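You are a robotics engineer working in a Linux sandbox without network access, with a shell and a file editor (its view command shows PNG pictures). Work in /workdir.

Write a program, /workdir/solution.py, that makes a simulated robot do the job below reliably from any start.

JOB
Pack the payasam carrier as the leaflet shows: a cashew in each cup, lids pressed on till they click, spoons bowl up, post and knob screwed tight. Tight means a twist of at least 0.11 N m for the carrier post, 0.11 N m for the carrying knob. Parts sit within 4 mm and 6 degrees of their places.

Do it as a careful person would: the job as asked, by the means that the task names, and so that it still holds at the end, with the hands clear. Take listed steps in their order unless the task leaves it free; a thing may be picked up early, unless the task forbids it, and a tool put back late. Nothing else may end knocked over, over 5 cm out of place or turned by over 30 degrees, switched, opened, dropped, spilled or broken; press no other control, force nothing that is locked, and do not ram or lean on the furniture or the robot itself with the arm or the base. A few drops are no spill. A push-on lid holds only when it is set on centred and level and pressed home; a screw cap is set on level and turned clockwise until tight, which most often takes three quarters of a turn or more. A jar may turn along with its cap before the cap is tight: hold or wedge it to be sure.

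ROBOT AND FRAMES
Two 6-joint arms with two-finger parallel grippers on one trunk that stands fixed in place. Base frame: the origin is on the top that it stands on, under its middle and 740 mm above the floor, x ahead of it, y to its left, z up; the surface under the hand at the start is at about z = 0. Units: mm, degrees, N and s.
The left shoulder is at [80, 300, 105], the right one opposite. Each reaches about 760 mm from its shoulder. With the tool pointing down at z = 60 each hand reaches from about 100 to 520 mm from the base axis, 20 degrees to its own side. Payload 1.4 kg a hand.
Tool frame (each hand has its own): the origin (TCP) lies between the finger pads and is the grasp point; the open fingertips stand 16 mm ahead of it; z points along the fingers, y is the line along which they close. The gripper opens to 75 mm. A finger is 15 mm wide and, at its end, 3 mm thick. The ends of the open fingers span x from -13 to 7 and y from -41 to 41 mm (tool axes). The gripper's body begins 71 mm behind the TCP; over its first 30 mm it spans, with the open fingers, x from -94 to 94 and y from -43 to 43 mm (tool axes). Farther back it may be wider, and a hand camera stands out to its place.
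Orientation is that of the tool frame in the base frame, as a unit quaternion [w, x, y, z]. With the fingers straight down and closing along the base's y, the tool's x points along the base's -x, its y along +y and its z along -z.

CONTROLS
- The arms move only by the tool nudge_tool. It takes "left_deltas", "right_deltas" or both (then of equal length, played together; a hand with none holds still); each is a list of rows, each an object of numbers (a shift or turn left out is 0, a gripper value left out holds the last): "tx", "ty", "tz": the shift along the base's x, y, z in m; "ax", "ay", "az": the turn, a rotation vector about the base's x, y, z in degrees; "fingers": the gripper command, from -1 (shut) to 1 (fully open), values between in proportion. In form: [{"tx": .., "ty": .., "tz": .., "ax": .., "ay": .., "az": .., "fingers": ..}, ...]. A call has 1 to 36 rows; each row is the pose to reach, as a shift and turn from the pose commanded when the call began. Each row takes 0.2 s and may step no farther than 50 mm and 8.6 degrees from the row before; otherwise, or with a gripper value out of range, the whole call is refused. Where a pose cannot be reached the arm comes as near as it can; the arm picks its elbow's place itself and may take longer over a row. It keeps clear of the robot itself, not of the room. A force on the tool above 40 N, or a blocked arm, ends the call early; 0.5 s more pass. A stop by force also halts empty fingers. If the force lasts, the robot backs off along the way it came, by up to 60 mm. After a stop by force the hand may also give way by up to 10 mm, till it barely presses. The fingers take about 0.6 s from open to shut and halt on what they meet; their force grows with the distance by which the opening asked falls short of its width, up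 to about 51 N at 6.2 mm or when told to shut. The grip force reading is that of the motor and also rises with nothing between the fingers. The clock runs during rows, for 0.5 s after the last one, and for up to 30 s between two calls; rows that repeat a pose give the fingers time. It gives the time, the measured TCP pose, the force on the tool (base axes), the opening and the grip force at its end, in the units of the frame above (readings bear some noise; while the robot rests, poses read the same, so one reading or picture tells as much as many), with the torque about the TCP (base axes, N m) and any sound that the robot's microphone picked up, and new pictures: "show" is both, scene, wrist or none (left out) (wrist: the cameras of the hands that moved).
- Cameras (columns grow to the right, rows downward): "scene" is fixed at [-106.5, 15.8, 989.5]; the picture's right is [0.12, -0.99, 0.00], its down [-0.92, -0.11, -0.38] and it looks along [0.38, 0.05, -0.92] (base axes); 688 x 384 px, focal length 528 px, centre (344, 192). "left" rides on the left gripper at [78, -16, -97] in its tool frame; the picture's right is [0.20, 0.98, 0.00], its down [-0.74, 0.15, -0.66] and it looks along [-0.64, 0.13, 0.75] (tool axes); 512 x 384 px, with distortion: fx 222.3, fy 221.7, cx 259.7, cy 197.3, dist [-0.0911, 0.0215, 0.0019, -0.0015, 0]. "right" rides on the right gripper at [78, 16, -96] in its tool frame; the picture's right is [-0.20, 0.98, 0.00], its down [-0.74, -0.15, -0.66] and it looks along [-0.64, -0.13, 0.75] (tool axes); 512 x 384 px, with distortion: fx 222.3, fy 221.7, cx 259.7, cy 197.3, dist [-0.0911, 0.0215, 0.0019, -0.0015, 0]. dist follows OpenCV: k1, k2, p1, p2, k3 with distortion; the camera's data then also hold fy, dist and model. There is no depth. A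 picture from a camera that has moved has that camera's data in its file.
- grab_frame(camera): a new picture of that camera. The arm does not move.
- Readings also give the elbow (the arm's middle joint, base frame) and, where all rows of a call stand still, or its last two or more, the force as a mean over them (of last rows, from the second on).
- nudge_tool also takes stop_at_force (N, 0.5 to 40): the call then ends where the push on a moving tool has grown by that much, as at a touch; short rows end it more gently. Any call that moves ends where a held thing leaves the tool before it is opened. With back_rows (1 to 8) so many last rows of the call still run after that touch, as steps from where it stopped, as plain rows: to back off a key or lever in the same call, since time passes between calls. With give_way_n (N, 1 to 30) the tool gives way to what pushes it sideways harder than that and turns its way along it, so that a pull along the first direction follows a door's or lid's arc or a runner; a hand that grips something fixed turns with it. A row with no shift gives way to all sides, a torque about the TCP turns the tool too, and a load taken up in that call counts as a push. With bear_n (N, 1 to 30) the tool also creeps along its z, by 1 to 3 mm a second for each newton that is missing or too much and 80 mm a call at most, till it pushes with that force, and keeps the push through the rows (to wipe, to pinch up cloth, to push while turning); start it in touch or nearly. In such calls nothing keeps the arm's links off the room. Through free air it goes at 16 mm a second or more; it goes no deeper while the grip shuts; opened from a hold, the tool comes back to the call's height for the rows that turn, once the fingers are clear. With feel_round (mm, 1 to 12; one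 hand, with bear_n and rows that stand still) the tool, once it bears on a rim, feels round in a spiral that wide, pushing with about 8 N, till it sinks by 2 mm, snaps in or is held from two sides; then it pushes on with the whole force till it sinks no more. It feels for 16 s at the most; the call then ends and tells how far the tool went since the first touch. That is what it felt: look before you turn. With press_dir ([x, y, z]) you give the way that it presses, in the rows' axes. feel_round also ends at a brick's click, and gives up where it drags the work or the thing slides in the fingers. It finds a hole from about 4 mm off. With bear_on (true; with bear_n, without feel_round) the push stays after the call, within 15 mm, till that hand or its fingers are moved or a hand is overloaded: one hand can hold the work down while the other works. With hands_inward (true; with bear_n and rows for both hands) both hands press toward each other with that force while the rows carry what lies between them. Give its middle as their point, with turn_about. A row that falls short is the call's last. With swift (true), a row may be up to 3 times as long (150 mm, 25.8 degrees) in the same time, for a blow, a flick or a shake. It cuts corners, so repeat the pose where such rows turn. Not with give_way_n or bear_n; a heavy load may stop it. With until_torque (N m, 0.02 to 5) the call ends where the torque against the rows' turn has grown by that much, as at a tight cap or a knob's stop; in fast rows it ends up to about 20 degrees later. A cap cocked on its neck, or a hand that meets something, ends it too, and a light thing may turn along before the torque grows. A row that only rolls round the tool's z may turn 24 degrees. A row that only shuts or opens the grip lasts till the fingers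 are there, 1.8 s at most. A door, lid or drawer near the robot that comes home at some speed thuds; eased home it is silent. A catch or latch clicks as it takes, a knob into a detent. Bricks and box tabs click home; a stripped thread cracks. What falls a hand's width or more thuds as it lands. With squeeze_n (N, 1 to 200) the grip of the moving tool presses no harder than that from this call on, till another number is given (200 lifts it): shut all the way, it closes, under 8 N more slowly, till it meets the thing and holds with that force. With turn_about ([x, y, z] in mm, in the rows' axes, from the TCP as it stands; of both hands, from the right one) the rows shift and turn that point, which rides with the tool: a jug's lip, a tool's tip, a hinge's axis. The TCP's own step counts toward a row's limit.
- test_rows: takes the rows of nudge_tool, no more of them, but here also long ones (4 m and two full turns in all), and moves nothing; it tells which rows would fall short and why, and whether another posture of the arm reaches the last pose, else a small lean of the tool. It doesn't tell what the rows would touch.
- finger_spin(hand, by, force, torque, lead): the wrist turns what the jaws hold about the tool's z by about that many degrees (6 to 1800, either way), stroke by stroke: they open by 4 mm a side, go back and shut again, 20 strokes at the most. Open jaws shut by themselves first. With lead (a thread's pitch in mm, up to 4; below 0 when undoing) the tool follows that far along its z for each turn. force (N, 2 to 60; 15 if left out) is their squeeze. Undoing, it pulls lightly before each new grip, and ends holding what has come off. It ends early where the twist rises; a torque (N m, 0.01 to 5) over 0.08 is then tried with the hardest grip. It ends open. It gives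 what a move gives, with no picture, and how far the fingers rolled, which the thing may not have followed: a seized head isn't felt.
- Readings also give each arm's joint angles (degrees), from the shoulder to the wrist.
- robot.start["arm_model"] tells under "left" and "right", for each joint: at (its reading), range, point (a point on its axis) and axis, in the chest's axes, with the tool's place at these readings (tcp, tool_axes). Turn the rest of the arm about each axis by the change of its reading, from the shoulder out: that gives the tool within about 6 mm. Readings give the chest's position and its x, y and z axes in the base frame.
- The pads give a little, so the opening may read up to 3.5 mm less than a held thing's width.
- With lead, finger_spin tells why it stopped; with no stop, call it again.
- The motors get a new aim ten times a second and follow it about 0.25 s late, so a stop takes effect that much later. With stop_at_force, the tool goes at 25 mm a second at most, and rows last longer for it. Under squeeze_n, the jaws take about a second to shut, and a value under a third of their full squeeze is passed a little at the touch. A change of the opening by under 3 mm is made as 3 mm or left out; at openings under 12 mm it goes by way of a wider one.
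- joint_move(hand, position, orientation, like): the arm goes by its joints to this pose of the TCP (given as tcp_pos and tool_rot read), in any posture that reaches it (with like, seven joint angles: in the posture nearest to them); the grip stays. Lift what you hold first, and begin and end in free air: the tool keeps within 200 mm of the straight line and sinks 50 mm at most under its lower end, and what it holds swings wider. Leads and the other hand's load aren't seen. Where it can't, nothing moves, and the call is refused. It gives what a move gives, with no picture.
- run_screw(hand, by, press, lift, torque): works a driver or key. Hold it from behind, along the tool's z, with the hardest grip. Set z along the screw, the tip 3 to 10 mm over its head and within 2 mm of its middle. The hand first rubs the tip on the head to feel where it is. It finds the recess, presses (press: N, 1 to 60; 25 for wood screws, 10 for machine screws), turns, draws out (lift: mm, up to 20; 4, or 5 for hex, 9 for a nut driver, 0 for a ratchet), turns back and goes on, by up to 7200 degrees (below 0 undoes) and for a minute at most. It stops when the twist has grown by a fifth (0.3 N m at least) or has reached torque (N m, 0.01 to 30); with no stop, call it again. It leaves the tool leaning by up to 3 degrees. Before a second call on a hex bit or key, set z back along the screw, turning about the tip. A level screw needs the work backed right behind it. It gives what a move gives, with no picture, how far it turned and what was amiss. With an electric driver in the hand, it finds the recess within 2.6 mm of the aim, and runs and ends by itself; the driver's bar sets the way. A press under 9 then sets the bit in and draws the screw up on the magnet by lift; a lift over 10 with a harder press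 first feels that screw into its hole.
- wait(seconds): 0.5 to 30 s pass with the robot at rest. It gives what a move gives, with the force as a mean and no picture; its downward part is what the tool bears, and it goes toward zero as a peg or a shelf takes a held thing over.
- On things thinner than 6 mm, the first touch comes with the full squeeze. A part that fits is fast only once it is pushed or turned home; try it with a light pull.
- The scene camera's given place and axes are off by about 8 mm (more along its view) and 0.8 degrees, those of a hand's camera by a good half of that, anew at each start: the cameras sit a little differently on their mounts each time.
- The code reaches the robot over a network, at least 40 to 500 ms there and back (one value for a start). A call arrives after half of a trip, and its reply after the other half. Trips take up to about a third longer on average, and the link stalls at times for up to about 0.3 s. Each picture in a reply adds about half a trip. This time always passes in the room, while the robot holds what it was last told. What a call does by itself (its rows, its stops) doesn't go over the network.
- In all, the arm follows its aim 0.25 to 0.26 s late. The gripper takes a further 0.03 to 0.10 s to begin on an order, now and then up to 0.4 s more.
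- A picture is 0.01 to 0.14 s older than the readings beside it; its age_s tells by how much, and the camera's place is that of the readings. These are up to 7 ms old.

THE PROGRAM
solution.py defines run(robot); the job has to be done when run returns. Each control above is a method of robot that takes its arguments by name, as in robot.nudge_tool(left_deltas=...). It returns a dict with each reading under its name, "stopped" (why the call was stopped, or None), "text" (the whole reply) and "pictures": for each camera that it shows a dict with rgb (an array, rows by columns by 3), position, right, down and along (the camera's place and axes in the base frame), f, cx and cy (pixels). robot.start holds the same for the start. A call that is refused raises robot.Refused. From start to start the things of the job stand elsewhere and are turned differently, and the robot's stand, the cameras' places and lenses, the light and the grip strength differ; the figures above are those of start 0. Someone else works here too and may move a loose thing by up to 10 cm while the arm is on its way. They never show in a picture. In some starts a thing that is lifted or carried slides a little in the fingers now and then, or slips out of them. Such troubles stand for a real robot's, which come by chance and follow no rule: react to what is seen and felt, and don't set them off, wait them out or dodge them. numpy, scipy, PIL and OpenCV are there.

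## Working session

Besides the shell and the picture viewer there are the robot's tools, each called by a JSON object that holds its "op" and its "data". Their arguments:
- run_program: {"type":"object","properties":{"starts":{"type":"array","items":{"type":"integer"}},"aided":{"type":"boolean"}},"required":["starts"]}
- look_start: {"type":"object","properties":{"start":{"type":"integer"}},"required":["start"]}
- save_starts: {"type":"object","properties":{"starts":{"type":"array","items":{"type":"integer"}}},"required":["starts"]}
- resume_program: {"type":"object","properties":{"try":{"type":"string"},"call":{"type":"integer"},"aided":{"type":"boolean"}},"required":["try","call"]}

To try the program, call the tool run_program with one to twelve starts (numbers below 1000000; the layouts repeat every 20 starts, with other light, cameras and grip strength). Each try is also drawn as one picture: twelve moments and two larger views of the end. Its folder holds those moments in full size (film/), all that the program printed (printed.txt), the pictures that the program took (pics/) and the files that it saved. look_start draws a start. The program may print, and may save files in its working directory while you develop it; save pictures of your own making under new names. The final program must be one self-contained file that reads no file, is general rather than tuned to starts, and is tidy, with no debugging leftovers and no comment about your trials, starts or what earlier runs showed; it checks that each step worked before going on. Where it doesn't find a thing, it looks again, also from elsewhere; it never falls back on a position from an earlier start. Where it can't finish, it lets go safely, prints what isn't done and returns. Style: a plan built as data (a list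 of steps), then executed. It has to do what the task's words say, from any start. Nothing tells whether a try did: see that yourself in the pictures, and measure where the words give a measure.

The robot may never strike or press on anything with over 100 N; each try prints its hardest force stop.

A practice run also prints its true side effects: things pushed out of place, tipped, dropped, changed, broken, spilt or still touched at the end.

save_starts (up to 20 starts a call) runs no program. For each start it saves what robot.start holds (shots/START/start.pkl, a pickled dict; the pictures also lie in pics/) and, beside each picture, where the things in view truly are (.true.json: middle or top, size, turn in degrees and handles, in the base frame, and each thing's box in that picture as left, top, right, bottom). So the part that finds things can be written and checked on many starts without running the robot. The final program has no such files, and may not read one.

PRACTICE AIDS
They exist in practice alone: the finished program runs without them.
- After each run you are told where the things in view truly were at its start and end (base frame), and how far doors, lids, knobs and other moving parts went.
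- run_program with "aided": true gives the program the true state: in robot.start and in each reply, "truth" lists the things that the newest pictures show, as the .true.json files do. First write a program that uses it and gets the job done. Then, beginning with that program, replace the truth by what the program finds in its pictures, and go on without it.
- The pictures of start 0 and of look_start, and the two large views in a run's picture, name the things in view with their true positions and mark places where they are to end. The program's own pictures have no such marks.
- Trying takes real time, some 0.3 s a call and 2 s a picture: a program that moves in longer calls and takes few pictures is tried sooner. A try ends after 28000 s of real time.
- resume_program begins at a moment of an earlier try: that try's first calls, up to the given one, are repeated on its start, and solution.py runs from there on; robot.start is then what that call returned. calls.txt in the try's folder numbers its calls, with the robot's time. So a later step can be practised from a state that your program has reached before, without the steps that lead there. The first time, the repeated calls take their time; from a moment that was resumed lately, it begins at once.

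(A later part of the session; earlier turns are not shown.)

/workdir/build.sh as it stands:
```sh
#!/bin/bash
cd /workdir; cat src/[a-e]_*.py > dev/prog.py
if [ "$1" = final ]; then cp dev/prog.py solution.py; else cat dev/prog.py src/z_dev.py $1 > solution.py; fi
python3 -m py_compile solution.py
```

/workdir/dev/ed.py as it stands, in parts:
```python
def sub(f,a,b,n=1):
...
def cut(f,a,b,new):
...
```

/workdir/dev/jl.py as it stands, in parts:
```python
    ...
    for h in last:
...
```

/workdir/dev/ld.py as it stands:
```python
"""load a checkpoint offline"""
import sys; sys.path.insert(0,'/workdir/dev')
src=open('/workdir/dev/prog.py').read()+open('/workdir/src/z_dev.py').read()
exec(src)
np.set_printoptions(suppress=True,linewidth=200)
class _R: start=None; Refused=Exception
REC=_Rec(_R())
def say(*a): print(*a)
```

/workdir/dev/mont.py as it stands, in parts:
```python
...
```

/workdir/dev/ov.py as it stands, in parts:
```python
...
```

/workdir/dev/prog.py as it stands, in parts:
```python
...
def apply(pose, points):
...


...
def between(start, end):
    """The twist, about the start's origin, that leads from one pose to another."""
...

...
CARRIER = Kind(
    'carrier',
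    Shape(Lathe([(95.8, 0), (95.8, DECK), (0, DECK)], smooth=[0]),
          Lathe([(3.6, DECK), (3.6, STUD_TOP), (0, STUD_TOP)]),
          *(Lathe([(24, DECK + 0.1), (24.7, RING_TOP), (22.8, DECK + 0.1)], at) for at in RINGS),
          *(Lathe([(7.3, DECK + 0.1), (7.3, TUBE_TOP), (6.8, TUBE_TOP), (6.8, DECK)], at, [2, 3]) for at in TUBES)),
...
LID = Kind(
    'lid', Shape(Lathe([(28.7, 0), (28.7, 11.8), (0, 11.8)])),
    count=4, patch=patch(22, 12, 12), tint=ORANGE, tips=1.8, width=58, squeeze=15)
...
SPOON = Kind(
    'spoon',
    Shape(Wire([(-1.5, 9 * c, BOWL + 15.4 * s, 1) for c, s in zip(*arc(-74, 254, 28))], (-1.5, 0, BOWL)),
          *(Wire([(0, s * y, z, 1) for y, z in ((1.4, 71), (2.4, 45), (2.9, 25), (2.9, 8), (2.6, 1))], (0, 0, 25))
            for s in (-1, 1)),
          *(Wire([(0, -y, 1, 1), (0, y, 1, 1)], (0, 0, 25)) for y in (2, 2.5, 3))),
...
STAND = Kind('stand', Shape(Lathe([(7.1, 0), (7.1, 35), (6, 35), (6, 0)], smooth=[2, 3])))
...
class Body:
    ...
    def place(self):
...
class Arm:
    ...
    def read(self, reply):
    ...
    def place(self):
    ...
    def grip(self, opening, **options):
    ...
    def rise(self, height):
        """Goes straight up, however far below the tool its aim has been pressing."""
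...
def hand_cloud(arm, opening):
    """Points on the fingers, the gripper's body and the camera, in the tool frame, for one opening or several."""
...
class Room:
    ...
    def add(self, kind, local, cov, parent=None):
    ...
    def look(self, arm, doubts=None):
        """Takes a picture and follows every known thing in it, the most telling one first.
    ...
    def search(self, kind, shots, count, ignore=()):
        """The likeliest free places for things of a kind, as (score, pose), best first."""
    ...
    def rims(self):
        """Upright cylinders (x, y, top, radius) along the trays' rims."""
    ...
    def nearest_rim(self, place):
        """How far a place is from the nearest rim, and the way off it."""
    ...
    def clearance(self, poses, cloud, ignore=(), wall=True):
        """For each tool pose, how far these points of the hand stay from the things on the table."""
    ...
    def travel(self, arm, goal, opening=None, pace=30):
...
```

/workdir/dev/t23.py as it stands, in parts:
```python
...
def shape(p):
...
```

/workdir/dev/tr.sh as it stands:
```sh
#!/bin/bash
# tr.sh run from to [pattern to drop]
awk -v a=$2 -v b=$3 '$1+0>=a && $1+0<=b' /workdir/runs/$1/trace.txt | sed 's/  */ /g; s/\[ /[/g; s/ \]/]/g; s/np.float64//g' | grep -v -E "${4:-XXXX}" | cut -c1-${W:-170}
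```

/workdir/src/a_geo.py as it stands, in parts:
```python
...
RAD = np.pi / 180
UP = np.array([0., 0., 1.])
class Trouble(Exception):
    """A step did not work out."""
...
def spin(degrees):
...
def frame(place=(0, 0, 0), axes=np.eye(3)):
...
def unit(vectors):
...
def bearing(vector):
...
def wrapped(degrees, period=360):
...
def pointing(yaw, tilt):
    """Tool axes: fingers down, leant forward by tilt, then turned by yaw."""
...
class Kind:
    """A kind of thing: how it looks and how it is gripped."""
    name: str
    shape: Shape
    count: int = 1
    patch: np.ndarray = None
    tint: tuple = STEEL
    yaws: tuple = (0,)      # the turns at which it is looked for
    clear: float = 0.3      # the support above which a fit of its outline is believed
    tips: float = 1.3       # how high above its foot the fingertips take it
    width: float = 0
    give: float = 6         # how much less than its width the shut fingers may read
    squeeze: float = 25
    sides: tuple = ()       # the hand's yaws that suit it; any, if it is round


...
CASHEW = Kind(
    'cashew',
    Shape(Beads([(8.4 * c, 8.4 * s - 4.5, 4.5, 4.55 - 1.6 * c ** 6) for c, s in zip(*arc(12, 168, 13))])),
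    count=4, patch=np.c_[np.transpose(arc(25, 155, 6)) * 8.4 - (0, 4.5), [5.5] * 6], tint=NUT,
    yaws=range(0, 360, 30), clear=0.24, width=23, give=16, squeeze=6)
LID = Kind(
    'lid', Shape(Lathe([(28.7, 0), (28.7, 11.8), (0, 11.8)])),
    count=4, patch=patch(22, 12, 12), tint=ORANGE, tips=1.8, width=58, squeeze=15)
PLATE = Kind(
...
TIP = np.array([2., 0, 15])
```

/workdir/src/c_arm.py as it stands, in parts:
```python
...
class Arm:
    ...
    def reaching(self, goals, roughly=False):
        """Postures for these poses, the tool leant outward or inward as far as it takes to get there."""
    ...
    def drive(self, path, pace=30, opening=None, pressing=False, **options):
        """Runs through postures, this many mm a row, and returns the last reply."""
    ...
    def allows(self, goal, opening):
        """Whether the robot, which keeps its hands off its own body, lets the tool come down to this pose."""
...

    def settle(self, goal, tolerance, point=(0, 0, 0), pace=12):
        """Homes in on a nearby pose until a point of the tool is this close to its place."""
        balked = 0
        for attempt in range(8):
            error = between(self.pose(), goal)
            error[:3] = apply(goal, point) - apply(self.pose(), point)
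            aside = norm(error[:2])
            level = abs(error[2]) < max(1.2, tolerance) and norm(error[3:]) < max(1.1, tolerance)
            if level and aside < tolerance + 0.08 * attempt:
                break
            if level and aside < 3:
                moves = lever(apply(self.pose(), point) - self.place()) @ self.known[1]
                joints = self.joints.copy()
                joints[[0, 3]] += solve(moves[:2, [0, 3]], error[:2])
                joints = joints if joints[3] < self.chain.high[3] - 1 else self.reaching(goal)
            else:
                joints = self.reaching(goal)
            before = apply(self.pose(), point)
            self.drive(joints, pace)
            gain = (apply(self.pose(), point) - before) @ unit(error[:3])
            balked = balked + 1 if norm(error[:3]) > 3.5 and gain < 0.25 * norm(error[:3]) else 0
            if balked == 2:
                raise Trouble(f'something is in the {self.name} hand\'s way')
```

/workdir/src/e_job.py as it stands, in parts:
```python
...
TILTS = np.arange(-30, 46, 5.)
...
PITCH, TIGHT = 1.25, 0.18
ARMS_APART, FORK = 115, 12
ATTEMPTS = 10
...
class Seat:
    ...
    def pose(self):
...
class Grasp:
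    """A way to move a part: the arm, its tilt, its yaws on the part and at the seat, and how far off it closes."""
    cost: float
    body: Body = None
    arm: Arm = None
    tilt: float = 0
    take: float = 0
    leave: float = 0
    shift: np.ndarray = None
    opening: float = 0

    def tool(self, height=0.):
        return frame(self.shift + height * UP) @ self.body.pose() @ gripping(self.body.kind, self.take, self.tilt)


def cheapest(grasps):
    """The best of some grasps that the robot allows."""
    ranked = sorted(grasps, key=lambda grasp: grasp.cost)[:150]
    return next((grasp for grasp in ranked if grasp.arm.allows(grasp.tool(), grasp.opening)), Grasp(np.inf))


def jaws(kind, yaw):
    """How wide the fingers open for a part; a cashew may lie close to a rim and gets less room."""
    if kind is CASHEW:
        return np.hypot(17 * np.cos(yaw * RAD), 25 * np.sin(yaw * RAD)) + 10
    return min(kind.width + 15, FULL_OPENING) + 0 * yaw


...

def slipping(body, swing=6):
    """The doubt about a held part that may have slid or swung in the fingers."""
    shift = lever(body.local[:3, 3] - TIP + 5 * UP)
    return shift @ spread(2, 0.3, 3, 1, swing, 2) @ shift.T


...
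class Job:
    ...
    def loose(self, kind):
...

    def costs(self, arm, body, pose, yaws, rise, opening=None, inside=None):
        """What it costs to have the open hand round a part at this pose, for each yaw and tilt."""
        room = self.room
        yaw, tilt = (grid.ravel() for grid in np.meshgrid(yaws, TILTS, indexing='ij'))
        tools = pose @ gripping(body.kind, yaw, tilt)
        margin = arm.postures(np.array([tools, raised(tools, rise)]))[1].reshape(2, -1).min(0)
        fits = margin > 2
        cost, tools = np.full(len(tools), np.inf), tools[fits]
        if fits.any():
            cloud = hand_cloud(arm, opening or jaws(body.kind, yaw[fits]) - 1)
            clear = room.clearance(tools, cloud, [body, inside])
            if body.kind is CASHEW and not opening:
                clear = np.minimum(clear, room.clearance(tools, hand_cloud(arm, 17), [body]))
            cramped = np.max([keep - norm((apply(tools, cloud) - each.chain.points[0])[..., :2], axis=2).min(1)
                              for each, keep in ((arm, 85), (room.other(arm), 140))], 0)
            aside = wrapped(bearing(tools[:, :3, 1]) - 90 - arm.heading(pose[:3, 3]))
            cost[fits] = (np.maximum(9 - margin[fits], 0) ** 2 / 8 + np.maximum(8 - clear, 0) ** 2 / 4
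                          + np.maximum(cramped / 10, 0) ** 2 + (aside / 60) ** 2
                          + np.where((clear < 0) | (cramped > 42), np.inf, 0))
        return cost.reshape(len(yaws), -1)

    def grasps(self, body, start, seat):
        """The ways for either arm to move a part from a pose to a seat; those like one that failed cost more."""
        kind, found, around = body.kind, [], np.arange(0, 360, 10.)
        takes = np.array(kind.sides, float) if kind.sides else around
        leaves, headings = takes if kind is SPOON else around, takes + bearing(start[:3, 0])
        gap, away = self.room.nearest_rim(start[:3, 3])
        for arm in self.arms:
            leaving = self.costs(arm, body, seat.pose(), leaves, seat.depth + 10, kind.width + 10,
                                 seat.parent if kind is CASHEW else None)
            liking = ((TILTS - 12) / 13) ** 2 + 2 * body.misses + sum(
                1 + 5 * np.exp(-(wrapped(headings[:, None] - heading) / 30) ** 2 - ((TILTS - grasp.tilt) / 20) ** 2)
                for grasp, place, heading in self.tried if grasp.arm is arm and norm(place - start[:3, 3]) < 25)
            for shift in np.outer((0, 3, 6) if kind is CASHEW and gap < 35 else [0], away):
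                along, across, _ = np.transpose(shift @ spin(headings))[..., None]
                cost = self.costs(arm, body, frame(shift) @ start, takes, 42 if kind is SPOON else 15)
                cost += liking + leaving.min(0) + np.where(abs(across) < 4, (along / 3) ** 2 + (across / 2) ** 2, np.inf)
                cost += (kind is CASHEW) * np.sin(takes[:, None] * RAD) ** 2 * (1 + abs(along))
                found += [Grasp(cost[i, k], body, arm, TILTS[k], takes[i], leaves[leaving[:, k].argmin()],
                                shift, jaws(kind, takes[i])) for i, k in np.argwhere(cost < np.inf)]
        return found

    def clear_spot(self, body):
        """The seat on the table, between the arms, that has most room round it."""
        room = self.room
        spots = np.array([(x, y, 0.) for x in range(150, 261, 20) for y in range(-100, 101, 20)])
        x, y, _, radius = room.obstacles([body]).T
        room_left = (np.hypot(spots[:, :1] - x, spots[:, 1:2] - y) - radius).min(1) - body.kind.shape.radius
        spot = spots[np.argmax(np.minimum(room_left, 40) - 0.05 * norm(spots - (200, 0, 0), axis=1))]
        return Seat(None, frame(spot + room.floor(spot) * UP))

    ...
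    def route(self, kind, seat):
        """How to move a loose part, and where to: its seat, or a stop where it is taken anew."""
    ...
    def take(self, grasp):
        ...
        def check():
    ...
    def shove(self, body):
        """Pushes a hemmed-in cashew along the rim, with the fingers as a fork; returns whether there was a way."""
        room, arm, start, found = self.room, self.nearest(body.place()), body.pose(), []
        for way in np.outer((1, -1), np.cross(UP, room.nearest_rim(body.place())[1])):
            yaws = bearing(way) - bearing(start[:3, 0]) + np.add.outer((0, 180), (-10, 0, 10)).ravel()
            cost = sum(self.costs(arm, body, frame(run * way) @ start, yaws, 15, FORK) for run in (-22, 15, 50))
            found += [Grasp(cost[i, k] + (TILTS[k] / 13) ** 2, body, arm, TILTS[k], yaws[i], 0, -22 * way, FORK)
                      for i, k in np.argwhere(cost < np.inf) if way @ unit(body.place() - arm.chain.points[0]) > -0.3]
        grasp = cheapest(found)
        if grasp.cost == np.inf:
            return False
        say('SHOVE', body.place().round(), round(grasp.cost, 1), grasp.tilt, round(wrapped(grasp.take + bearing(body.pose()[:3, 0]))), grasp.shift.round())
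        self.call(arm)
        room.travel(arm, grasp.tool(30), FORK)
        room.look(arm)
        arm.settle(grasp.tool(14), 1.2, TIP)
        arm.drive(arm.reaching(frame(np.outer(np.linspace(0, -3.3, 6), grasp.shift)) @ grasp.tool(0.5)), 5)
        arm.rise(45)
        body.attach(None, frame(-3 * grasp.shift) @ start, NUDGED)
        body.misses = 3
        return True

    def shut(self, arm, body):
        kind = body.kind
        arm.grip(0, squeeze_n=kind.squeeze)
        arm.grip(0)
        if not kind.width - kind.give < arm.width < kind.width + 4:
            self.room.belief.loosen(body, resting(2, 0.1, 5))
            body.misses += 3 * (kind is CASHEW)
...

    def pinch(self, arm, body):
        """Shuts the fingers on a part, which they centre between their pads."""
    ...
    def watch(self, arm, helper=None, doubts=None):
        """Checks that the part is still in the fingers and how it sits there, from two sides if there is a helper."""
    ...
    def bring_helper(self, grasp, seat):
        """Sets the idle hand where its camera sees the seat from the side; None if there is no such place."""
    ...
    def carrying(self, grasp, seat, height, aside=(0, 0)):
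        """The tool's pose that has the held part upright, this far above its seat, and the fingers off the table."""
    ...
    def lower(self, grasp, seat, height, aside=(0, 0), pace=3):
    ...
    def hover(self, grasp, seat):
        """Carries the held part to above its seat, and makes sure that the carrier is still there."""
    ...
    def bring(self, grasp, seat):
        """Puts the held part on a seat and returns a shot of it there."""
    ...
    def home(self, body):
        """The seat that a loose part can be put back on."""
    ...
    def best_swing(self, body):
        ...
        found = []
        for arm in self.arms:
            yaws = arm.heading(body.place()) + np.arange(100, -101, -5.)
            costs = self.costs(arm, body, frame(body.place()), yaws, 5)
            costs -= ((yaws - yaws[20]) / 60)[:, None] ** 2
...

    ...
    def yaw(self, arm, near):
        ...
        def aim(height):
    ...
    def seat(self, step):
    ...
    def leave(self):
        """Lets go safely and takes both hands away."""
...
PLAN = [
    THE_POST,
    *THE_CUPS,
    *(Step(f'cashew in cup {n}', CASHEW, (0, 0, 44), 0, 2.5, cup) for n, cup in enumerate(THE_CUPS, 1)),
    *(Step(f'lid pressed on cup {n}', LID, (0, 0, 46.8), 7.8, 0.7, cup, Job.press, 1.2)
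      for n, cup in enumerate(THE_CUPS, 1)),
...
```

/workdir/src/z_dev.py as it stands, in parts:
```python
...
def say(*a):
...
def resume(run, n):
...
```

```bash
cd /workdir && export OMP_NUM_THREADS=1 && ./build.sh && cat > dev/t31.py <<'E'
exec(open('/workdir/dev/ld.py').read())
import glob,re,os
seen=set()
for f in sorted(glob.glob('/workdir/runs/0[2-9]*/trace.txt'),reverse=True):
    run=f.split('/')[-2]; m=re.search(r'^(\d+) CKPT survey',open(f).read(),re.M); lay=int(run.split('start')[1])%20
    if not m or lay in seen: continue
    try: job=resume(run,int(m[1]))
    except Exception as e: print(run,e); continue
    seen.add(lay); out=[]
    for b in job.room.bodies:
        if b.kind in (CARRIER,SPOON,STAND): continue
        for p,h in job.room.trays:
            g=h-abs(apply(inv(p),b.place())[:2])-b.kind.shape.radius-3
            if -10<g.min()<12: out.append(f'{b.kind.name}{g.round().astype(int)}')
    print(run,*out)
E
python3 dev/t31.py; W=200 dev/tr.sh 035_start25 602 649 'look|settle'
```

```text
035_start39 plate[4 7] cup[  8 100] knob[11 67] cashew[-4 72]
035_start25 plate[3 9] cup[ 3 37] cup[90 -6] lid[3 2] lid[102  -1] cashew[76  4]
035_start24 plate[ 4 10] cup[ 4 29] knob[11 66]
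035_start23 plate[7 4] cup[-4 53] knob[67  9]
035_start21 plate[6 9] cup[ -6 102] knob[11 67]
035_start20 plate[10 11] cup[0 0] cup[ 5 96] cup[ 3 33]
027_start9 plate[6 7] cup[-1 38] knob[11 64]
027_start2 plate[7 2] cup[23  0] cashew[78  8]
027_start17 plate[6 9] cup[92  6] knob[12 66] cashew[26  6]
027_start16 plate[5 8] cup[-1 68] knob[11 66] cashew[38  2]
026_start8 plate[3 7] knob[11 71] cashew[92  4]
026_start18 plate[3 6] knob[11 69]
602 TROUBLE something is in the right hand's way
606 ROUTE lid [335. -44. 4.] [272. 162. 54.] 1.4 left 25.0 -40 0.0 [-0. -0. 0.] direct
619 width 57.6
622 helper [150] 117
631 first [0.1 -0.1 -0.3] 0.6 [1. -0.8 3.4]
633 seen [0. -0.1 0.4] 0.7
637 placed [1.8 0.5 -1.2] 0.7 0.62
644 ! heard: snap ['heard']
644 press 12 [-0.4 0.5 0.6] [3.5 -2.1 12.5]
647 TRUE lid [0.1 0.8] 61.0 tilt 0 yaw 10
647 CKPT after 11 True
647 STEP 12 lid pressed on cup 4
647 ROUTE lid [239. -32. 4.] [272. 82. 54.] 15.0 left 10.0 -90 20.0 [0. -0. 0.] direct
```

```bash
cd /workdir && sed -n 284,324p src/e_job.py; cat dev/ed.py; W=200 dev/tr.sh 023_start5 0 2000 | grep -A12 "ROUTE lid \[23\|ROUTE lid \[24" | head -30; W=200 dev/tr.sh 035_start20 760 850 
```

```text
                onward = min((grasp.cost for grasp in self.grasps(body, stop.pose(), seat)), default=np.inf)
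                routes.append((first.cost + onward + 5, first, stop))
        return min(routes, key=lambda route: route[0])

    # ---- taking and leaving

    def take(self, grasp):
        room, arm, body, kind, aim = self.room, grasp.arm, grasp.body, grasp.body.kind, grasp.tool
        above = kind.shape.height - kind.tips
        close = min(above, 25) + 6

        def check():
            before = bearing(body.pose()[:3, 0])
            if not room.look(arm, {body: resting(5, 0.1, 45) if kind is CASHEW else NUDGED}).shows(body):
                body.misses += 3
                raise Trouble(f'the {kind.name} is not where it was')
            if not kind.sides:
                grasp.take += before - bearing(body.pose()[:3, 0])

        self.call(arm)
        for each in self.arms:
            each.clicked = False
        room.travel(arm, aim(above + 25), grasp.opening if kind is CASHEW else max(grasp.opening, 45))
        check()
        self.tried.append((grasp, body.place(), grasp.take + bearing(body.pose()[:3, 0])))
        if room.clearance(aim(), hand_cloud(arm, jaws(kind, grasp.take) - 1), [body])[0] < -2:
            raise Trouble(f'there is no room for the fingers at the {kind.name}')
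        arm.drive(arm.reaching(aim(close)), 12, jaws(kind, grasp.take))
        arm.settle(aim(close), 1.5, TIP)
        check()
        if grasp.shift.any():
            arm.settle(aim(close), 0.7, TIP)
            arm.drive(arm.reaching(aim(-1)), 4)
        else:
            arm.drive(arm.reaching(aim(2)), 8)
            arm.settle(aim(), 1.0, TIP)
            room.look(arm)
            arm.settle(aim(), 1.2, TIP)
        self.pinch(arm, body)
        arm.drive(arm.reaching(raised(arm.pose(), np.array([14, 28, 42] if kind is SPOON else [15]))), 8)
        self.watch(arm)
def sub(f,a,b,n=1):
    f='/workdir/src/'+f; s=open(f).read(); assert s.count(a)>=1,(f,a); open(f,'w').write(s.replace(a,b) if n==0 else s.replace(a,b,n))
def cut(f,a,b,new):
    f='/workdir/src/'+f; s=open(f).read(); i=s.index(a); j=s.index(b,i+1) if b else len(s); open(f,'w').write(s[:i]+new+s[j:])
761 look r [-0. -0.9 -0.2] carrier:0.43/0.3 plate:0.62/0.7 ERR[0. 0. -1.] 1/0
762 look l [-0. -0. 0.] carrier:0.43/0.5 plate:0.58/0.6 ERR[0. -0. -1.] 1/0
762 second [-0.1 -0.1 0.] 0.3 [3.5 6.7 3.4]
766 look r [-0. -0.4 0.5] carrier:0.40/0.2 plate:0.58/0.9
766 placed [0.3 -0.1 -0.4] 0.5 0.58
766 TRUE plate [0. 0.] 74.0 tilt 0 yaw -41
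766 CKPT after 13 True
766 STEP 14 washer on the post
766 ROUTE washer [366. -261. 4.] [313. 70. 79.] 6.8 right 25.0 50 350.0 [-0. 0. 0.] direct
769 look r [1.6 2.6 0.9] carrier:0.14/0.5 washer:0.35/1.0
771 settle 1 [0.6 0.4 3.2] -> [-0.5 -0.2 -0.3] [0.2 0.2 -0.]
772 look r [1.4 0.6 0.6] carrier:0.23/0.5 washer:0.36/1.0
781 settle 8 [0.7 -0.4 5.] -> [1.6 -0.1 0.9] [0.1 -0.2 -0.1]
782 look r [2.3 0.4 1.2] carrier:0.32/0.5
784 TROUBLE something is in the right hand's way
789 ROUTE washer [366. -261. 4.] [313. 70. 79.] 7.5 left 45.0 -50 260.0 [-0. 0. 0.] direct
792 look l [0.5 -0.9 0.2] washer:0.38/1.0
798 settle 5 [-1.5 -1. 2.8] -> [-0.8 -0.1 -0.8] [-0. -0. -0.3]
799 look l [1. -0.6 1.7] washer:0.47/1.0
802 settle 2 [0.4 -1.1 10.] -> [-0.4 0.5 0.6] [-0.1 -0. 0.]
803 look l [0.2 -0.3 0.6]
803 settle 0 [-0.3 0.1 1.1] -> [-0.3 0.1 1.1] [-0.2 -0.1 -0.]
805 TROUBLE the fingers closed to 0.0 mm on the washer
808 ROUTE washer [366. -261. 4.] [313. 70. 79.] 8.0 right 30.0 -10 350.0 [-0. 0. 0.] direct
811 look r [2.1 0.2 1.1] washer:0.34/1.0>[10.5 -12.4 0. -0. 0. -0.1]
811 TROUBLE there is no room for the fingers at the washer
814 ROUTE washer [377. -273. 4.] [313. 70. 79.] 11.4 right 25.0 50 350.0 [-0. 0. 0.] direct
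816 look r [0.7 1.7 0.9] carrier:0.14/0.5 knob:0.11/1.0 washer:0.19/0.3
816 TROUBLE the washer is not where it was
819 LOST washer [377. -273. 4.]
821 look r [0.8 0.9 0.5] knob:0.23/1.0
823 look r [0.5 1.1 0.1] carrier:0.49/0.1 spoon:0.16/1.0 stand:0.28/1.0
825 look r [-0.9 1.4 -0.1] spoon:0.14/0.6 knob:0.18/1.0 stand:0.22/1.0
825 NOTICED washer [376. -274. 4.] 0.23 0.35
825 ROUTE washer [376. -274. 4.] [313. 70. 79.] 11.8 right 30.0 60 350.0 [-0. 0. 0.] direct
827 look r [-0.6 1.5 0.6] spoon:0.16/0.6 carrier:0.14/0.7 knob:0.21/1.0 stand:0.19/1.0 stand:0.06/0.6
827 TROUBLE the washer is not where it was
830 LOST washer [376. -274. 4.]
832 look r [0.7 0.5 0.5] knob:0.22/1.0 stand:0.27/0.5
834 look r [0.3 0.9 0.3] carrier:0.51/0.1 spoon:0.15/1.0 knob:0.24/1.0
836 look r [-0.7 1.2 0.] spoon:0.13/0.6 knob:0.20/1.0 stand:0.25/1.0
836 NOTICED washer [376. -274. 4.] 0.23 0.3
836 ROUTE washer [376. -274. 4.] [313. 70. 79.] 11.8 right 30.0 60 350.0 [-0. 0. 0.] direct
838 look r [-0.5 1.4 0.6] spoon:0.14/0.6 carrier:0.14/0.7 knob:0.23/1.0 stand:0.26/1.0 stand:0.12/1.0
838 TROUBLE the washer is not where it was
841 LOST washer [376. -274. 4.]
843 look r [0.3 0.9 0.6] knob:0.16/1.0
845 look r [0. 1.1 0.] carrier:0.56/0.1 spoon:0.14/1.0 knob:0.23/1.0
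847 look r [-0.7 1.1 -0.] spoon:0.15/0.6 knob:0.20/1.0 stand:0.30/1.0
847 NOTICED washer [376. -274. 4.] 0.23 0.34
847 ROUTE washer [376. -274. 4.] [313. 70. 79.] 11.8 right 30.0 60 350.0 [-0. 0. 0.] direct
849 look r [-0.4 0.9 0.4] spoon:0.13/0.6 carrier:0.11/0.7 knob:0.20/1.0 stand:0.21/1.0 stand:0.20/0.7
849 TROUBLE the washer is not where it was
```

```bash
cd /workdir && python3 dev/ov.py 035_start20 4 0.95 c=200,160,580,460 769 772 782 792 799 803 811 816; python3 dev/jl.py 035_start20 799 806;  grep -c . runs/023_start5/trace.txt; grep "ROUTE lid" runs/*_start5/trace.txt runs/*_start25/trace.txt
```

```text
800 2 cmd [ 0.7 -2.1 -6.1] got [ 0.1 -0.7 -3.2] dJ [ 0.0  0.0  0.9 -1.1  0.1  0.3] F [ 0.8 -3.0  1.7]
801 1 cmd [-0.4  1.1 -9.9] got [-0.4  0.9 -8.6] dJ [-0.1  0.1  1.7 -1.6 -0.1  0.2] F [-0.8  0.6  0.8]
802 1 cmd [ 1.2 -0.8  1.6] got [-0.3  0.0 -0.6] dJ [ 0.1  0.1 -0.3  0.4  0.1 -0.2] F [-1.7  5.2  0.8]
804 1 cmd [ 0.0  0.0  0.0] got [ 2.0 -1.1  0.5] dJ [ 0.0  0.6 -1.0  0.2  0.3 -0.2] F [-0.5  0.7 -0.2]
805 1 cmd [ 0.0  0.0  0.0] got [-0.3 -0.1 -0.2] dJ [ 0.0  0.0  0.0  0.0  0.0  0.0] F [-1.0  3.6  0.1]
806 1 cmd [ 0.0  0.0  0.0] got [-0.2 -0.1  0.0] dJ [ 0.0  0.0  0.0  0.0  0.0  0.0] F [-2.1  3.2  0.2]
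288
runs/035_start25/trace.txt:483 ROUTE lid [ 335. -130.    4.] [353. 162.  54.] 0.5 left 15.0 -90 40.0 [-0. -0.  0.] direct
runs/035_start25/trace.txt:539 ROUTE lid [ 236. -131.    4.] [352.  82.  54.] 0.8 right 15.0 10 150.0 [ 0. -0.  0.] direct
runs/035_start25/trace.txt:592 ROUTE lid [335. -44.   4.] [272. 162.  54.] 0.7 right 20.0 40 110.0 [-0. -0.  0.] direct
runs/035_start25/trace.txt:606 ROUTE lid [335. -44.   4.] [272. 162.  54.] 1.4 left 25.0 -40 0.0 [-0. -0.  0.] direct
runs/035_start25/trace.txt:647 ROUTE lid [239. -32.   4.] [272.  82.  54.] 15.0 left 10.0 -90 20.0 [ 0. -0.  0.] direct
runs/035_start25/trace.txt:677 ROUTE lid [279. -13.   4.] [272.  82.  54.] 0.4 right 15.0 30 130.0 [ 0. -0.  0.] direct
runs/035_start25/trace.txt:791 ROUTE lid [270.  -7.   4.] [272.  82.  54.] 0.4 right 20.0 40 130.0 [ 0. -0.  0.] direct
runs/035_start25/trace.txt:993 ROUTE lid [267.  -1.   4.] [272.  82.  54.] 0.4 right 20.0 50 130.0 [ 0. -0.  0.] direct
runs/035_start25/trace.txt:1039 ROUTE lid [267.   2.   4.] [272.  82.  54.] 0.4 right 20.0 50 130.0 [ 0. -0.  0.] direct
runs/035_start25/trace.txt:1333 ROUTE lid [276.  -7.   4.] [271.  82.  54.] 0.4 right 20.0 40 130.0 [ 0. -0.  0.] direct
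runs/035_start25/trace.txt:1481 ROUTE lid [273. -10.   4.] [271.  82.  54.] 0.5 right 20.0 30 130.0 [ 0. -0.  0.] direct
runs/035_start25/trace.txt:1527 ROUTE lid [267.   2.   4.] [271.  82.  54.] 0.4 right 20.0 50 130.0 [ 0. -0.  0.] direct
```

View /workdir/v/m.png

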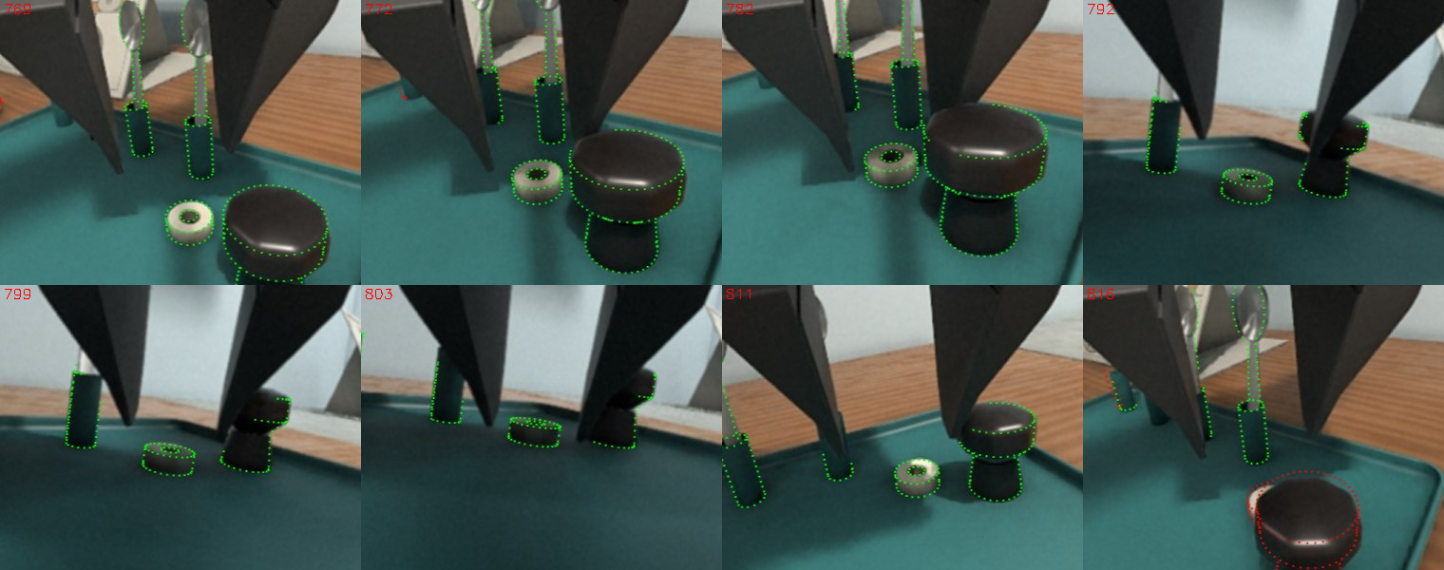

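```bash
cd /workdir && cat > dev/e40.py <<'E'
exec(open('/workdir/dev/ed.py').read())
f='e_job.py'
sub(f,'''    shift: np.ndarray = None
    opening: float = 0

    def tool''','''    shift: np.ndarray = None
    spare: float = 0

    def opening(self):
        return jaws(self.body.kind, self.take, self.spare)

    def tool''')
sub(f,'''its yaws on the part and at the seat, and how far off it closes."""''','''its yaws on the part and at the seat, how far off the part's
    middle it closes, and how much wider than the part it opens."""''')
sub(f,'grasp.arm.allows(grasp.tool(), grasp.opening))','grasp.arm.allows(grasp.tool(), grasp.opening()))')
cut(f,'def jaws(','def slipping(','''def jaws(kind, yaw, spare):
    """How wide the fingers open for a part."""
    if kind is CASHEW:
        return np.hypot(17 * np.cos(yaw * RAD), 25 * np.sin(yaw * RAD)) + spare
    return kind.width + spare + 0 * yaw


def gripping(kind, yaw, tilt):
    """The tool's pose in the frame of a part that it grips, with the fingers' lowest corner on the part."""
    axes, edge = pointing(yaw, tilt), np.interp(tilt, (-23, 0, 15, 45), (-7, 0, 0, 4))
    height = kind.tips + np.maximum((4 - edge) * np.sin(tilt * RAD), -(8 + edge) * np.sin(tilt * RAD))
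    return frame(np.multiply.outer(height, UP) - axes @ TIP - axes[..., 0] * np.expand_dims(edge, -1), axes)


''')
sub(f,'''    def costs(self, arm, body, pose, yaws, rise, opening=None, inside=None):
        """What it costs to have the open hand round a part at this pose, for each yaw and tilt."""''',
'''    def costs(self, arm, body, pose, yaws, rise, spare, inside=None):
        """What it costs to open and shut the hand round a part at this pose, for each yaw and tilt."""''')
sub(f,'''            cloud = hand_cloud(arm, opening or jaws(body.kind, yaw[fits]) - 1)
            clear = room.clearance(tools, cloud, [body, inside])
            if body.kind is CASHEW and not opening:
                clear = np.minimum(clear, room.clearance(tools, hand_cloud(arm, 17), [body]))
''','''            cloud = hand_cloud(arm, jaws(body.kind, yaw[fits], spare))
            clear = self.elbow_room(arm, body, tools, yaw[fits], spare, inside)
''')
sub(f,'''    def costs(self''','''    def elbow_room(self, arm, body, tools, yaws, spare, inside=None):
        """How far the hand stays from other things while it closes on a part at each of these poses."""
        return np.min([self.room.clearance(tools, hand_cloud(arm, jaws(body.kind, yaws, wider)), [body, inside])
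                       for wider in {spare - 1, min(spare - 1, 0)}], 0)

    def costs(self''')
cut(f,"        gap, away = self.room.nearest_rim(start[:3, 3])","    def clear_spot(",'''        gap, away = self.room.nearest_rim(start[:3, 3])
        fits = [(0 * away, kind.spare)]
        if kind.low and gap < kind.width / 2 + 23:
            fits = [(run * away, spare) for run in (0, 3, 6) for spare in {kind.spare, 10}]
        for arm in self.arms:
            leaving = self.costs(arm, body, seat.pose(), leaves, seat.depth + 10, 11,
                                 seat.parent if kind is CASHEW else None)
            liking = ((TILTS - 12) / 13) ** 2 + 2 * body.misses + sum(
                0.5 + 3 * np.exp(-(wrapped(headings[:, None] - heading) / 30) ** 2 - ((TILTS - grasp.tilt) / 20) ** 2)
                for grasp, place, heading in self.tried if grasp.arm is arm and norm(place - start[:3, 3]) < 25)
            for shift, spare in fits:
                along, across, _ = abs(np.transpose(shift @ spin(headings))[..., None])
                cost = self.costs(arm, body, frame(shift) @ start, takes, 42 if kind is SPOON else 15, spare)
                cost += liking + leaving.min(0) + (along / 3) ** 2 + (5 * across / spare) ** 2 + (kind.spare - spare) / 3
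                cost += (kind is CASHEW) * np.sin(takes[:, None] * RAD) ** 2 * (1 + along)
                cost += np.where((across < spare / 2 - 1) & (along < (7 if kind is CASHEW else 4)), 0, np.inf)
                found += [Grasp(cost[i, k], body, arm, TILTS[k], takes[i], leaves[leaving[:, k].argmin()], shift, spare)
                          for i, k in np.argwhere(cost < np.inf)]
        return found

''')
cut(f,"        room.travel(arm, aim(above + 25), grasp.opening if","        self.pinch(arm, body)",'''        self.tried.append((grasp, body.place(), grasp.take + bearing(body.pose()[:3, 0])))
        room.travel(arm, aim(above + 25), max(grasp.opening(), 0 if kind is CASHEW else 45))
        check()
        if self.elbow_room(arm, body, aim(), grasp.take, grasp.spare)[0] < -2:
            raise Trouble(f'there is no room for the fingers at the {kind.name}')
        arm.drive(arm.reaching(aim(close)), 12, grasp.opening())
        arm.settle(aim(close), 1.5, TIP)
        check()
        last = 0 if not kind.low else 4 if self.elbow_room(arm, body, aim(), grasp.take, grasp.spare)[0] > 5 else close
        if last < close:
            arm.drive(arm.reaching(aim(last + 2)), 8)
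            arm.settle(aim(last), 1.2, TIP)
            room.look(arm)
        arm.settle(aim(last), 0.7 if last == close else 1.1, TIP)
        if last:
            arm.descend(aim())
''')
cut(f,"            cost = sum(self.costs(arm, body, frame(run * way)","        grasp = cheapest(found)",'''            cost = sum(self.costs(arm, body, frame(run * way) @ start, yaws, 15, -FORK) for run in (-22, 15, 50))
            found += [Grasp(cost[i, k] + (TILTS[k] / 13) ** 2, body, arm, TILTS[k], yaws[i], 0, -22 * way, -FORK)
                      for i, k in np.argwhere(cost < np.inf) if way @ unit(body.place() - arm.chain.points[0]) > -0.3]
''')
sub(f,"room.travel(arm, grasp.tool(30), FORK)","room.travel(arm, grasp.tool(30), grasp.opening())")
sub(f,"ARMS_APART, FORK = 115, 12","ARMS_APART, FORK = 115, 9")
sub(f,"< arm.width < kind.width + 4:","< arm.width < kind.width + kind.give / 3:")
sub(f,"costs = self.costs(arm, body, frame(body.place()), yaws, 5)","costs = self.costs(arm, body, frame(body.place()), yaws, 5, body.kind.spare)")
sub('a_geo.py','''    sides: tuple = ()       # the hand's yaws that suit it; any, if it is round
''','''    spare: float = 15       # how much wider than it the fingers open
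    sides: tuple = ()       # the hand's yaws that suit it; any, if it is round

    @property
    def low(self):
        """Whether the fingertips take it close above what it stands on."""
        return self.tips < 5
''')
sub('a_geo.py','give=16, squeeze=6)','give=16, squeeze=6, spare=10)')
sub('a_geo.py','width=58, squeeze=15','width=57.5, squeeze=15')
sub('c_arm.py','''    def settle(self''','''    def descend(self, goal):
        """Goes down to a pose, or until the fingertips rest just short of it."""
        for _ in range(3):
            self.drive(self.reaching(goal), 4)
            short = (apply(self.pose(), TIP) - apply(goal, TIP))[2]
            if short < 1.2:
                return
        if short > 4:
            raise Trouble(f'something is under the {self.name} hand\\'s fingers')

    def settle(self''')
E
python3 dev/e40.py && ./build.sh && cat > dev/t32.py <<'E'
exec(open('/workdir/dev/ld.py').read())
import time
for run,n in (('035_start25',647),('035_start20',766),('027_start16',410),('027_start17',366)):
    job=resume(run,n); job.tried=[]
    st=[s for s in PLAN if s not in job.done][0]
    for b in job.loose(st.kind):
        t=time.time(); print(run,n,b.kind.name,b.place().round(),job.room.nearest_rim(b.place()))
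        G=sorted(job.grasps(b,b.pose(),job.seat(st)),key=lambda g:g.cost); print(len(G),round(time.time()-t,1))
        for s in G[:5]: print('    ',round(s.cost,1),s.arm.name,s.tilt,'yaw',round(wrapped(s.take+bearing(b.pose()[:3,0]))),s.shift.round(),s.opening().round(),job.elbow_room(s.arm,b,s.tool(),s.take,s.spare).round(1))
E
export OMP_NUM_THREADS=1; python3 dev/t32.py
```

```text
035_start25 647 lid [239. -32.   4.] (np.float64(33.22461990385697), array([ 0.69924308, -0.71488398,  0.        ]))
291 8.0
     16.4 left 0.0 yaw -40 [ 2. -2.  0.] 68.0 [3.2]
     16.5 left 5.0 yaw -40 [ 2. -2.  0.] 68.0 [3.]
     17.4 left 10.0 yaw -40 [ 2. -2.  0.] 68.0 [2.6]
     18.4 left 20.0 yaw -40 [ 2. -2.  0.] 68.0 [2.3]
     18.6 left 15.0 yaw -40 [ 2. -2.  0.] 68.0 [2.1]
035_start20 766 washer [ 366. -261.    4.] (np.float64(76.3665846143415), array([-0.63929487,  0.76896166,  0.        ]))
59 1.0
     15.1 right 35.0 yaw -20 [-0.  0.  0.] 37.0 [4.2]
     15.5 right 40.0 yaw -20 [-0.  0.  0.] 37.0 [5.]
     15.6 right 30.0 yaw -10 [-0.  0.  0.] 37.0 [3.3]
     15.7 right 35.0 yaw -10 [-0.  0.  0.] 37.0 [3.9]
     16.0 right 25.0 yaw 50 [-0.  0.  0.] 37.0 [2.8]
027_start16 410 cashew [143. 360.  -0.] (np.float64(16.779207884536966), array([-0.99997517, -0.00704674,  0.        ]))
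36 2.8
     31.2 left 0.0 yaw 145 [-6. -0.  0.] 32.0 [2.9]
     31.7 left 5.0 yaw 155 [-3. -0.  0.] 33.0 [2.2]
     32.1 left 20.0 yaw -35 [-6. -0.  0.] 32.0 [1.6]
     32.1 left 5.0 yaw 145 [-6. -0.  0.] 32.0 [2.2]
     32.3 left 10.0 yaw 145 [-6. -0.  0.] 32.0 [2.]
027_start16 410 cashew [377. 193.   4.] (np.float64(17.16347315447097), array([-0.9973924 ,  0.07216918,  0.        ]))
92 2.4
     3.6 left 30.0 yaw -3 [-3.  0.  0.] 27.0 [6.6]
     4.8 left 35.0 yaw -3 [-3.  0.  0.] 27.0 [6.6]
     5.6 left 35.0 yaw 7 [-3.  0.  0.] 27.0 [5.8]
     5.9 left 30.0 yaw 7 [-3.  0.  0.] 27.0 [4.7]
     6.2 left 30.0 yaw -3 [-6.  0.  0.] 27.0 [7.8]
027_start17 366 cashew [197. 376.   4.] (np.float64(39.49939455621133), array([ 0.90088235, -0.43406333,  0.        ]))
348 1.0
     0.5 left 10.0 yaw 62 [ 0. -0.  0.] 28.0 [13.9]
     0.6 left 10.0 yaw 72 [ 0. -0.  0.] 27.0 [14.3]
     0.6 left 15.0 yaw 72 [ 0. -0.  0.] 27.0 [13.8]
     0.6 left 15.0 yaw 62 [ 0. -0.  0.] 28.0 [13.2]
     0.7 left 5.0 yaw 62 [ 0. -0.  0.] 28.0 [14.8]
027_start17 366 cashew [375. 390.   4.] (np.float64(17.615933516412113), array([-0.99249017, -0.12232441,  0.        ]))
257 2.0
     2.4 left 25.0 yaw 3 [-3. -0.  0.] 27.0 [6.9]
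     2.7 left 20.0 yaw 3 [-3. -0.  0.] 27.0 [5.8]
     3.0 left 20.0 yaw -7 [-3. -0.  0.] 27.0 [5.8]
     3.0 left 25.0 yaw -7 [-3. -0.  0.] 27.0 [6.4]
     3.2 left 15.0 yaw 3 [-0. -0.  0.] 27.0 [4.5]
027_start17 366 cashew [142. 218.  -0.] (np.float64(17.847477835667146), array([-0.99994067,  0.01089241,  0.        ]))
239 3.4
     10.2 left 0.0 yaw -157 [-3.  0.  0.] 27.0 [5.3]
     11.1 left 5.0 yaw -157 [-3.  0.  0.] 27.0 [4.5]
     12.0 left 5.0 yaw -157 [-6.  0.  0.] 27.0 [7.4]
     12.2 left -5.0 yaw -157 [-3.  0.  0.] 27.0 [4.7]
     12.2 left 10.0 yaw -157 [-6.  0.  0.] 27.0 [6.4]
```

```bash
cd /workdir && cat > dev/e41.py <<'E'
exec(open('/workdir/dev/ed.py').read())
f='e_job.py'
cut(f,'    def elbow_room(','    def costs(self','''    def elbow_room(self, arm, body, tools, yaws, spare, inside=None):
        """How far the open hand stays from other things at each of these poses, and the shut one from the rims."""
        opened, shut = (hand_cloud(arm, jaws(body.kind, yaws, wider)) for wider in (spare - 1, min(spare, 0)))
        clear = self.room.clearance(tools, opened, [body, inside])
        return np.minimum(clear, self.room.clearance(tools, shut, self.room.bodies)) if body.kind.low else clear

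''')
sub(f,'''            cloud = hand_cloud(arm, jaws(body.kind, yaw[fits], spare))
            clear = self.elbow_room(arm, body, tools, yaw[fits], spare, inside)
            cramped = np.max([keep - norm((apply(tools, cloud) - each.chain.points[0])[..., :2], axis=2).min(1)
''','''            points = apply(tools, hand_cloud(arm, jaws(body.kind, yaw[fits], spare)))
            clear = self.elbow_room(arm, body, tools, yaw[fits], spare, inside)
            cramped = np.max([keep - norm((points - each.chain.points[0])[..., :2], axis=2).min(1)
''')
E
python3 dev/e41.py && cat > dev/x10.py <<'E'
def experiment(robot):
    job = resume('035_start39', 486); room = job.room; step = PLAN[9]; seat = job.seat(step)
    cost, grasp, stop = job.route(LID, seat); body, arm = grasp.body, grasp.arm
    job.undo = grasp, job.home(body); job.take(grasp); say('width', arm.width)
    for n in (25, 35):
        arm.grip(0, squeeze_n=n); arm.grip(0); say('squeeze', n, arm.width); job.watch(arm)
    job.hover(grasp, seat); helper = job.bring_helper(grasp, seat); job.watch(arm, helper)
    off = lambda: (body.place() - seat.pose()[:3, 3]).round(1)
    rng = np.random.default_rng(0); mouth = seat.depth
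    for k in range(12):
        up = 14 if k < 6 else 0
        arm.drive(arm.reaching(job.carrying(grasp, seat, up + mouth + 8, rng.normal(size=2) * 2)), 8)
        arm.settle(job.carrying(grasp, seat, up + mouth + 4), 1.8, body.local[:3, 3])
        arm.settle(job.carrying(grasp, seat, up + mouth + 3), seat.play, body.local[:3, 3]); a = off()
        job.lower(grasp, seat, up + mouth - 8)
        say('TRY', k, a, off(), arm.force)
        if not up:
            l0 = body.local; job.watch(arm); say('TRY  pivot', between(l0, body.local).round(1), off())
            arm.rise(10)
    job.bring(grasp, seat); job.leave()
E
./build.sh dev/x10.py && python3 dev/t32.py | head -12
```

```text
035_start25 647 lid [239. -32.   4.] (np.float64(33.22461990385697), array([ 0.69924308, -0.71488398,  0.        ]))
291 7.0
     9.4 left 0.0 yaw -40 [ 2. -2.  0.] 68.0 [3.2]
     9.6 left 5.0 yaw -40 [ 2. -2.  0.] 68.0 [3.]
     10.5 left 10.0 yaw -40 [ 2. -2.  0.] 68.0 [2.6]
     11.5 left -5.0 yaw -40 [ 2. -2.  0.] 68.0 [2.8]
     11.5 left 20.0 yaw -40 [ 2. -2.  0.] 68.0 [2.3]
035_start20 766 washer [ 366. -261.    4.] (np.float64(76.3665846143415), array([-0.63929487,  0.76896166,  0.        ]))
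62 1.0
     5.0 right 25.0 yaw 50 [-0.  0.  0.] 37.0 [4.8]
     7.7 right 35.0 yaw -20 [-0.  0.  0.] 37.0 [4.2]
     7.9 right 30.0 yaw 60 [-0.  0.  0.] 37.0 [3.8]
```

{"op": "resume_program", "data": {"try": "035_start39", "call": 486, "aided": true}}

```text
start 39: the program ran to its end; ended at 867 s after 171 calls; force stops 0; side effects: none; picture: runs/036_start39/film.png
truly, at the start (base frame, mm): carrier base middle [315.0, -80.0, 22.0], turned -90.0 degrees; payasam cup middle [289.0, 102.0, 32.0], turned 161.0 degrees; payasam spoon middle [414.0, -240.0, 56.0], turned -90.0 degrees; payasam cup middle [300.0, 183.0, 32.0], turned -163.0 degrees; fried cashew middle [432.0, 125.0, 9.0], turned -28.0 degrees; payasam spoon middle [414.0, -290.0, 56.0], turned -90.0 degrees; payasam cup middle [375.0, 90.0, 32.0], turned 90.0 degrees; fried cashew middle [326.0, 287.0, 9.0], turned -109.0 degrees; payasam spoon middle [414.0, -340.0, 56.0], turned -90.0 degrees; payasam cup middle [405.0, 200.0, 32.0], turned 59.0 degrees; payasam spoon middle [414.0, -390.0, 56.0], turned -90.0 degrees; keeper plate middle [265.0, -433.0, 10.0], turned 90.0 degrees; thick washer middle [190.0, -307.0, 4.0], turned 95.0 degrees; cup lid middle [253.0, -245.0, 10.0], turned 90.0 degrees; cup lid middle [253.0, -330.0, 10.0], turned 90.0 degrees; cup lid middle [337.0, -245.0, 10.0], turned 90.0 degrees
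truly, at the end (base frame, mm): carrier base middle [315.0, -80.0, 22.0], turned -90.0 degrees; payasam cup middle [354.0, -39.0, 35.0], turned 141.0 degrees; payasam spoon middle [414.0, -240.0, 56.0], turned -90.0 degrees; payasam cup middle [274.0, -119.0, 35.0], turned 150.0 degrees; fried cashew middle [276.0, -119.0, 52.0], turned -77.0 degrees; payasam spoon middle [414.0, -290.0, 56.0], turned -90.0 degrees; payasam cup middle [355.0, -120.0, 35.0], turned 71.0 degrees; payasam spoon middle [414.0, -340.0, 56.0], turned -90.0 degrees; payasam cup middle [275.0, -40.0, 35.0], turned 19.0 degrees; payasam spoon middle [414.0, -390.0, 56.0], turned -90.0 degrees; keeper plate middle [265.0, -433.0, 10.0], turned 90.0 degrees; thick washer middle [190.0, -307.0, 4.0], turned 95.0 degrees; cup lid middle [253.0, -245.0, 10.0], turned 90.0 degrees; cup lid middle [354.0, -39.0, 61.0], turned 140.0 degrees; cup lid middle [337.0, -245.0, 10.0], turned 90.0 degrees; cup lid middle [337.0, -330.0, 10.0], turned 90.0 degrees
real 232 cpu 22
```

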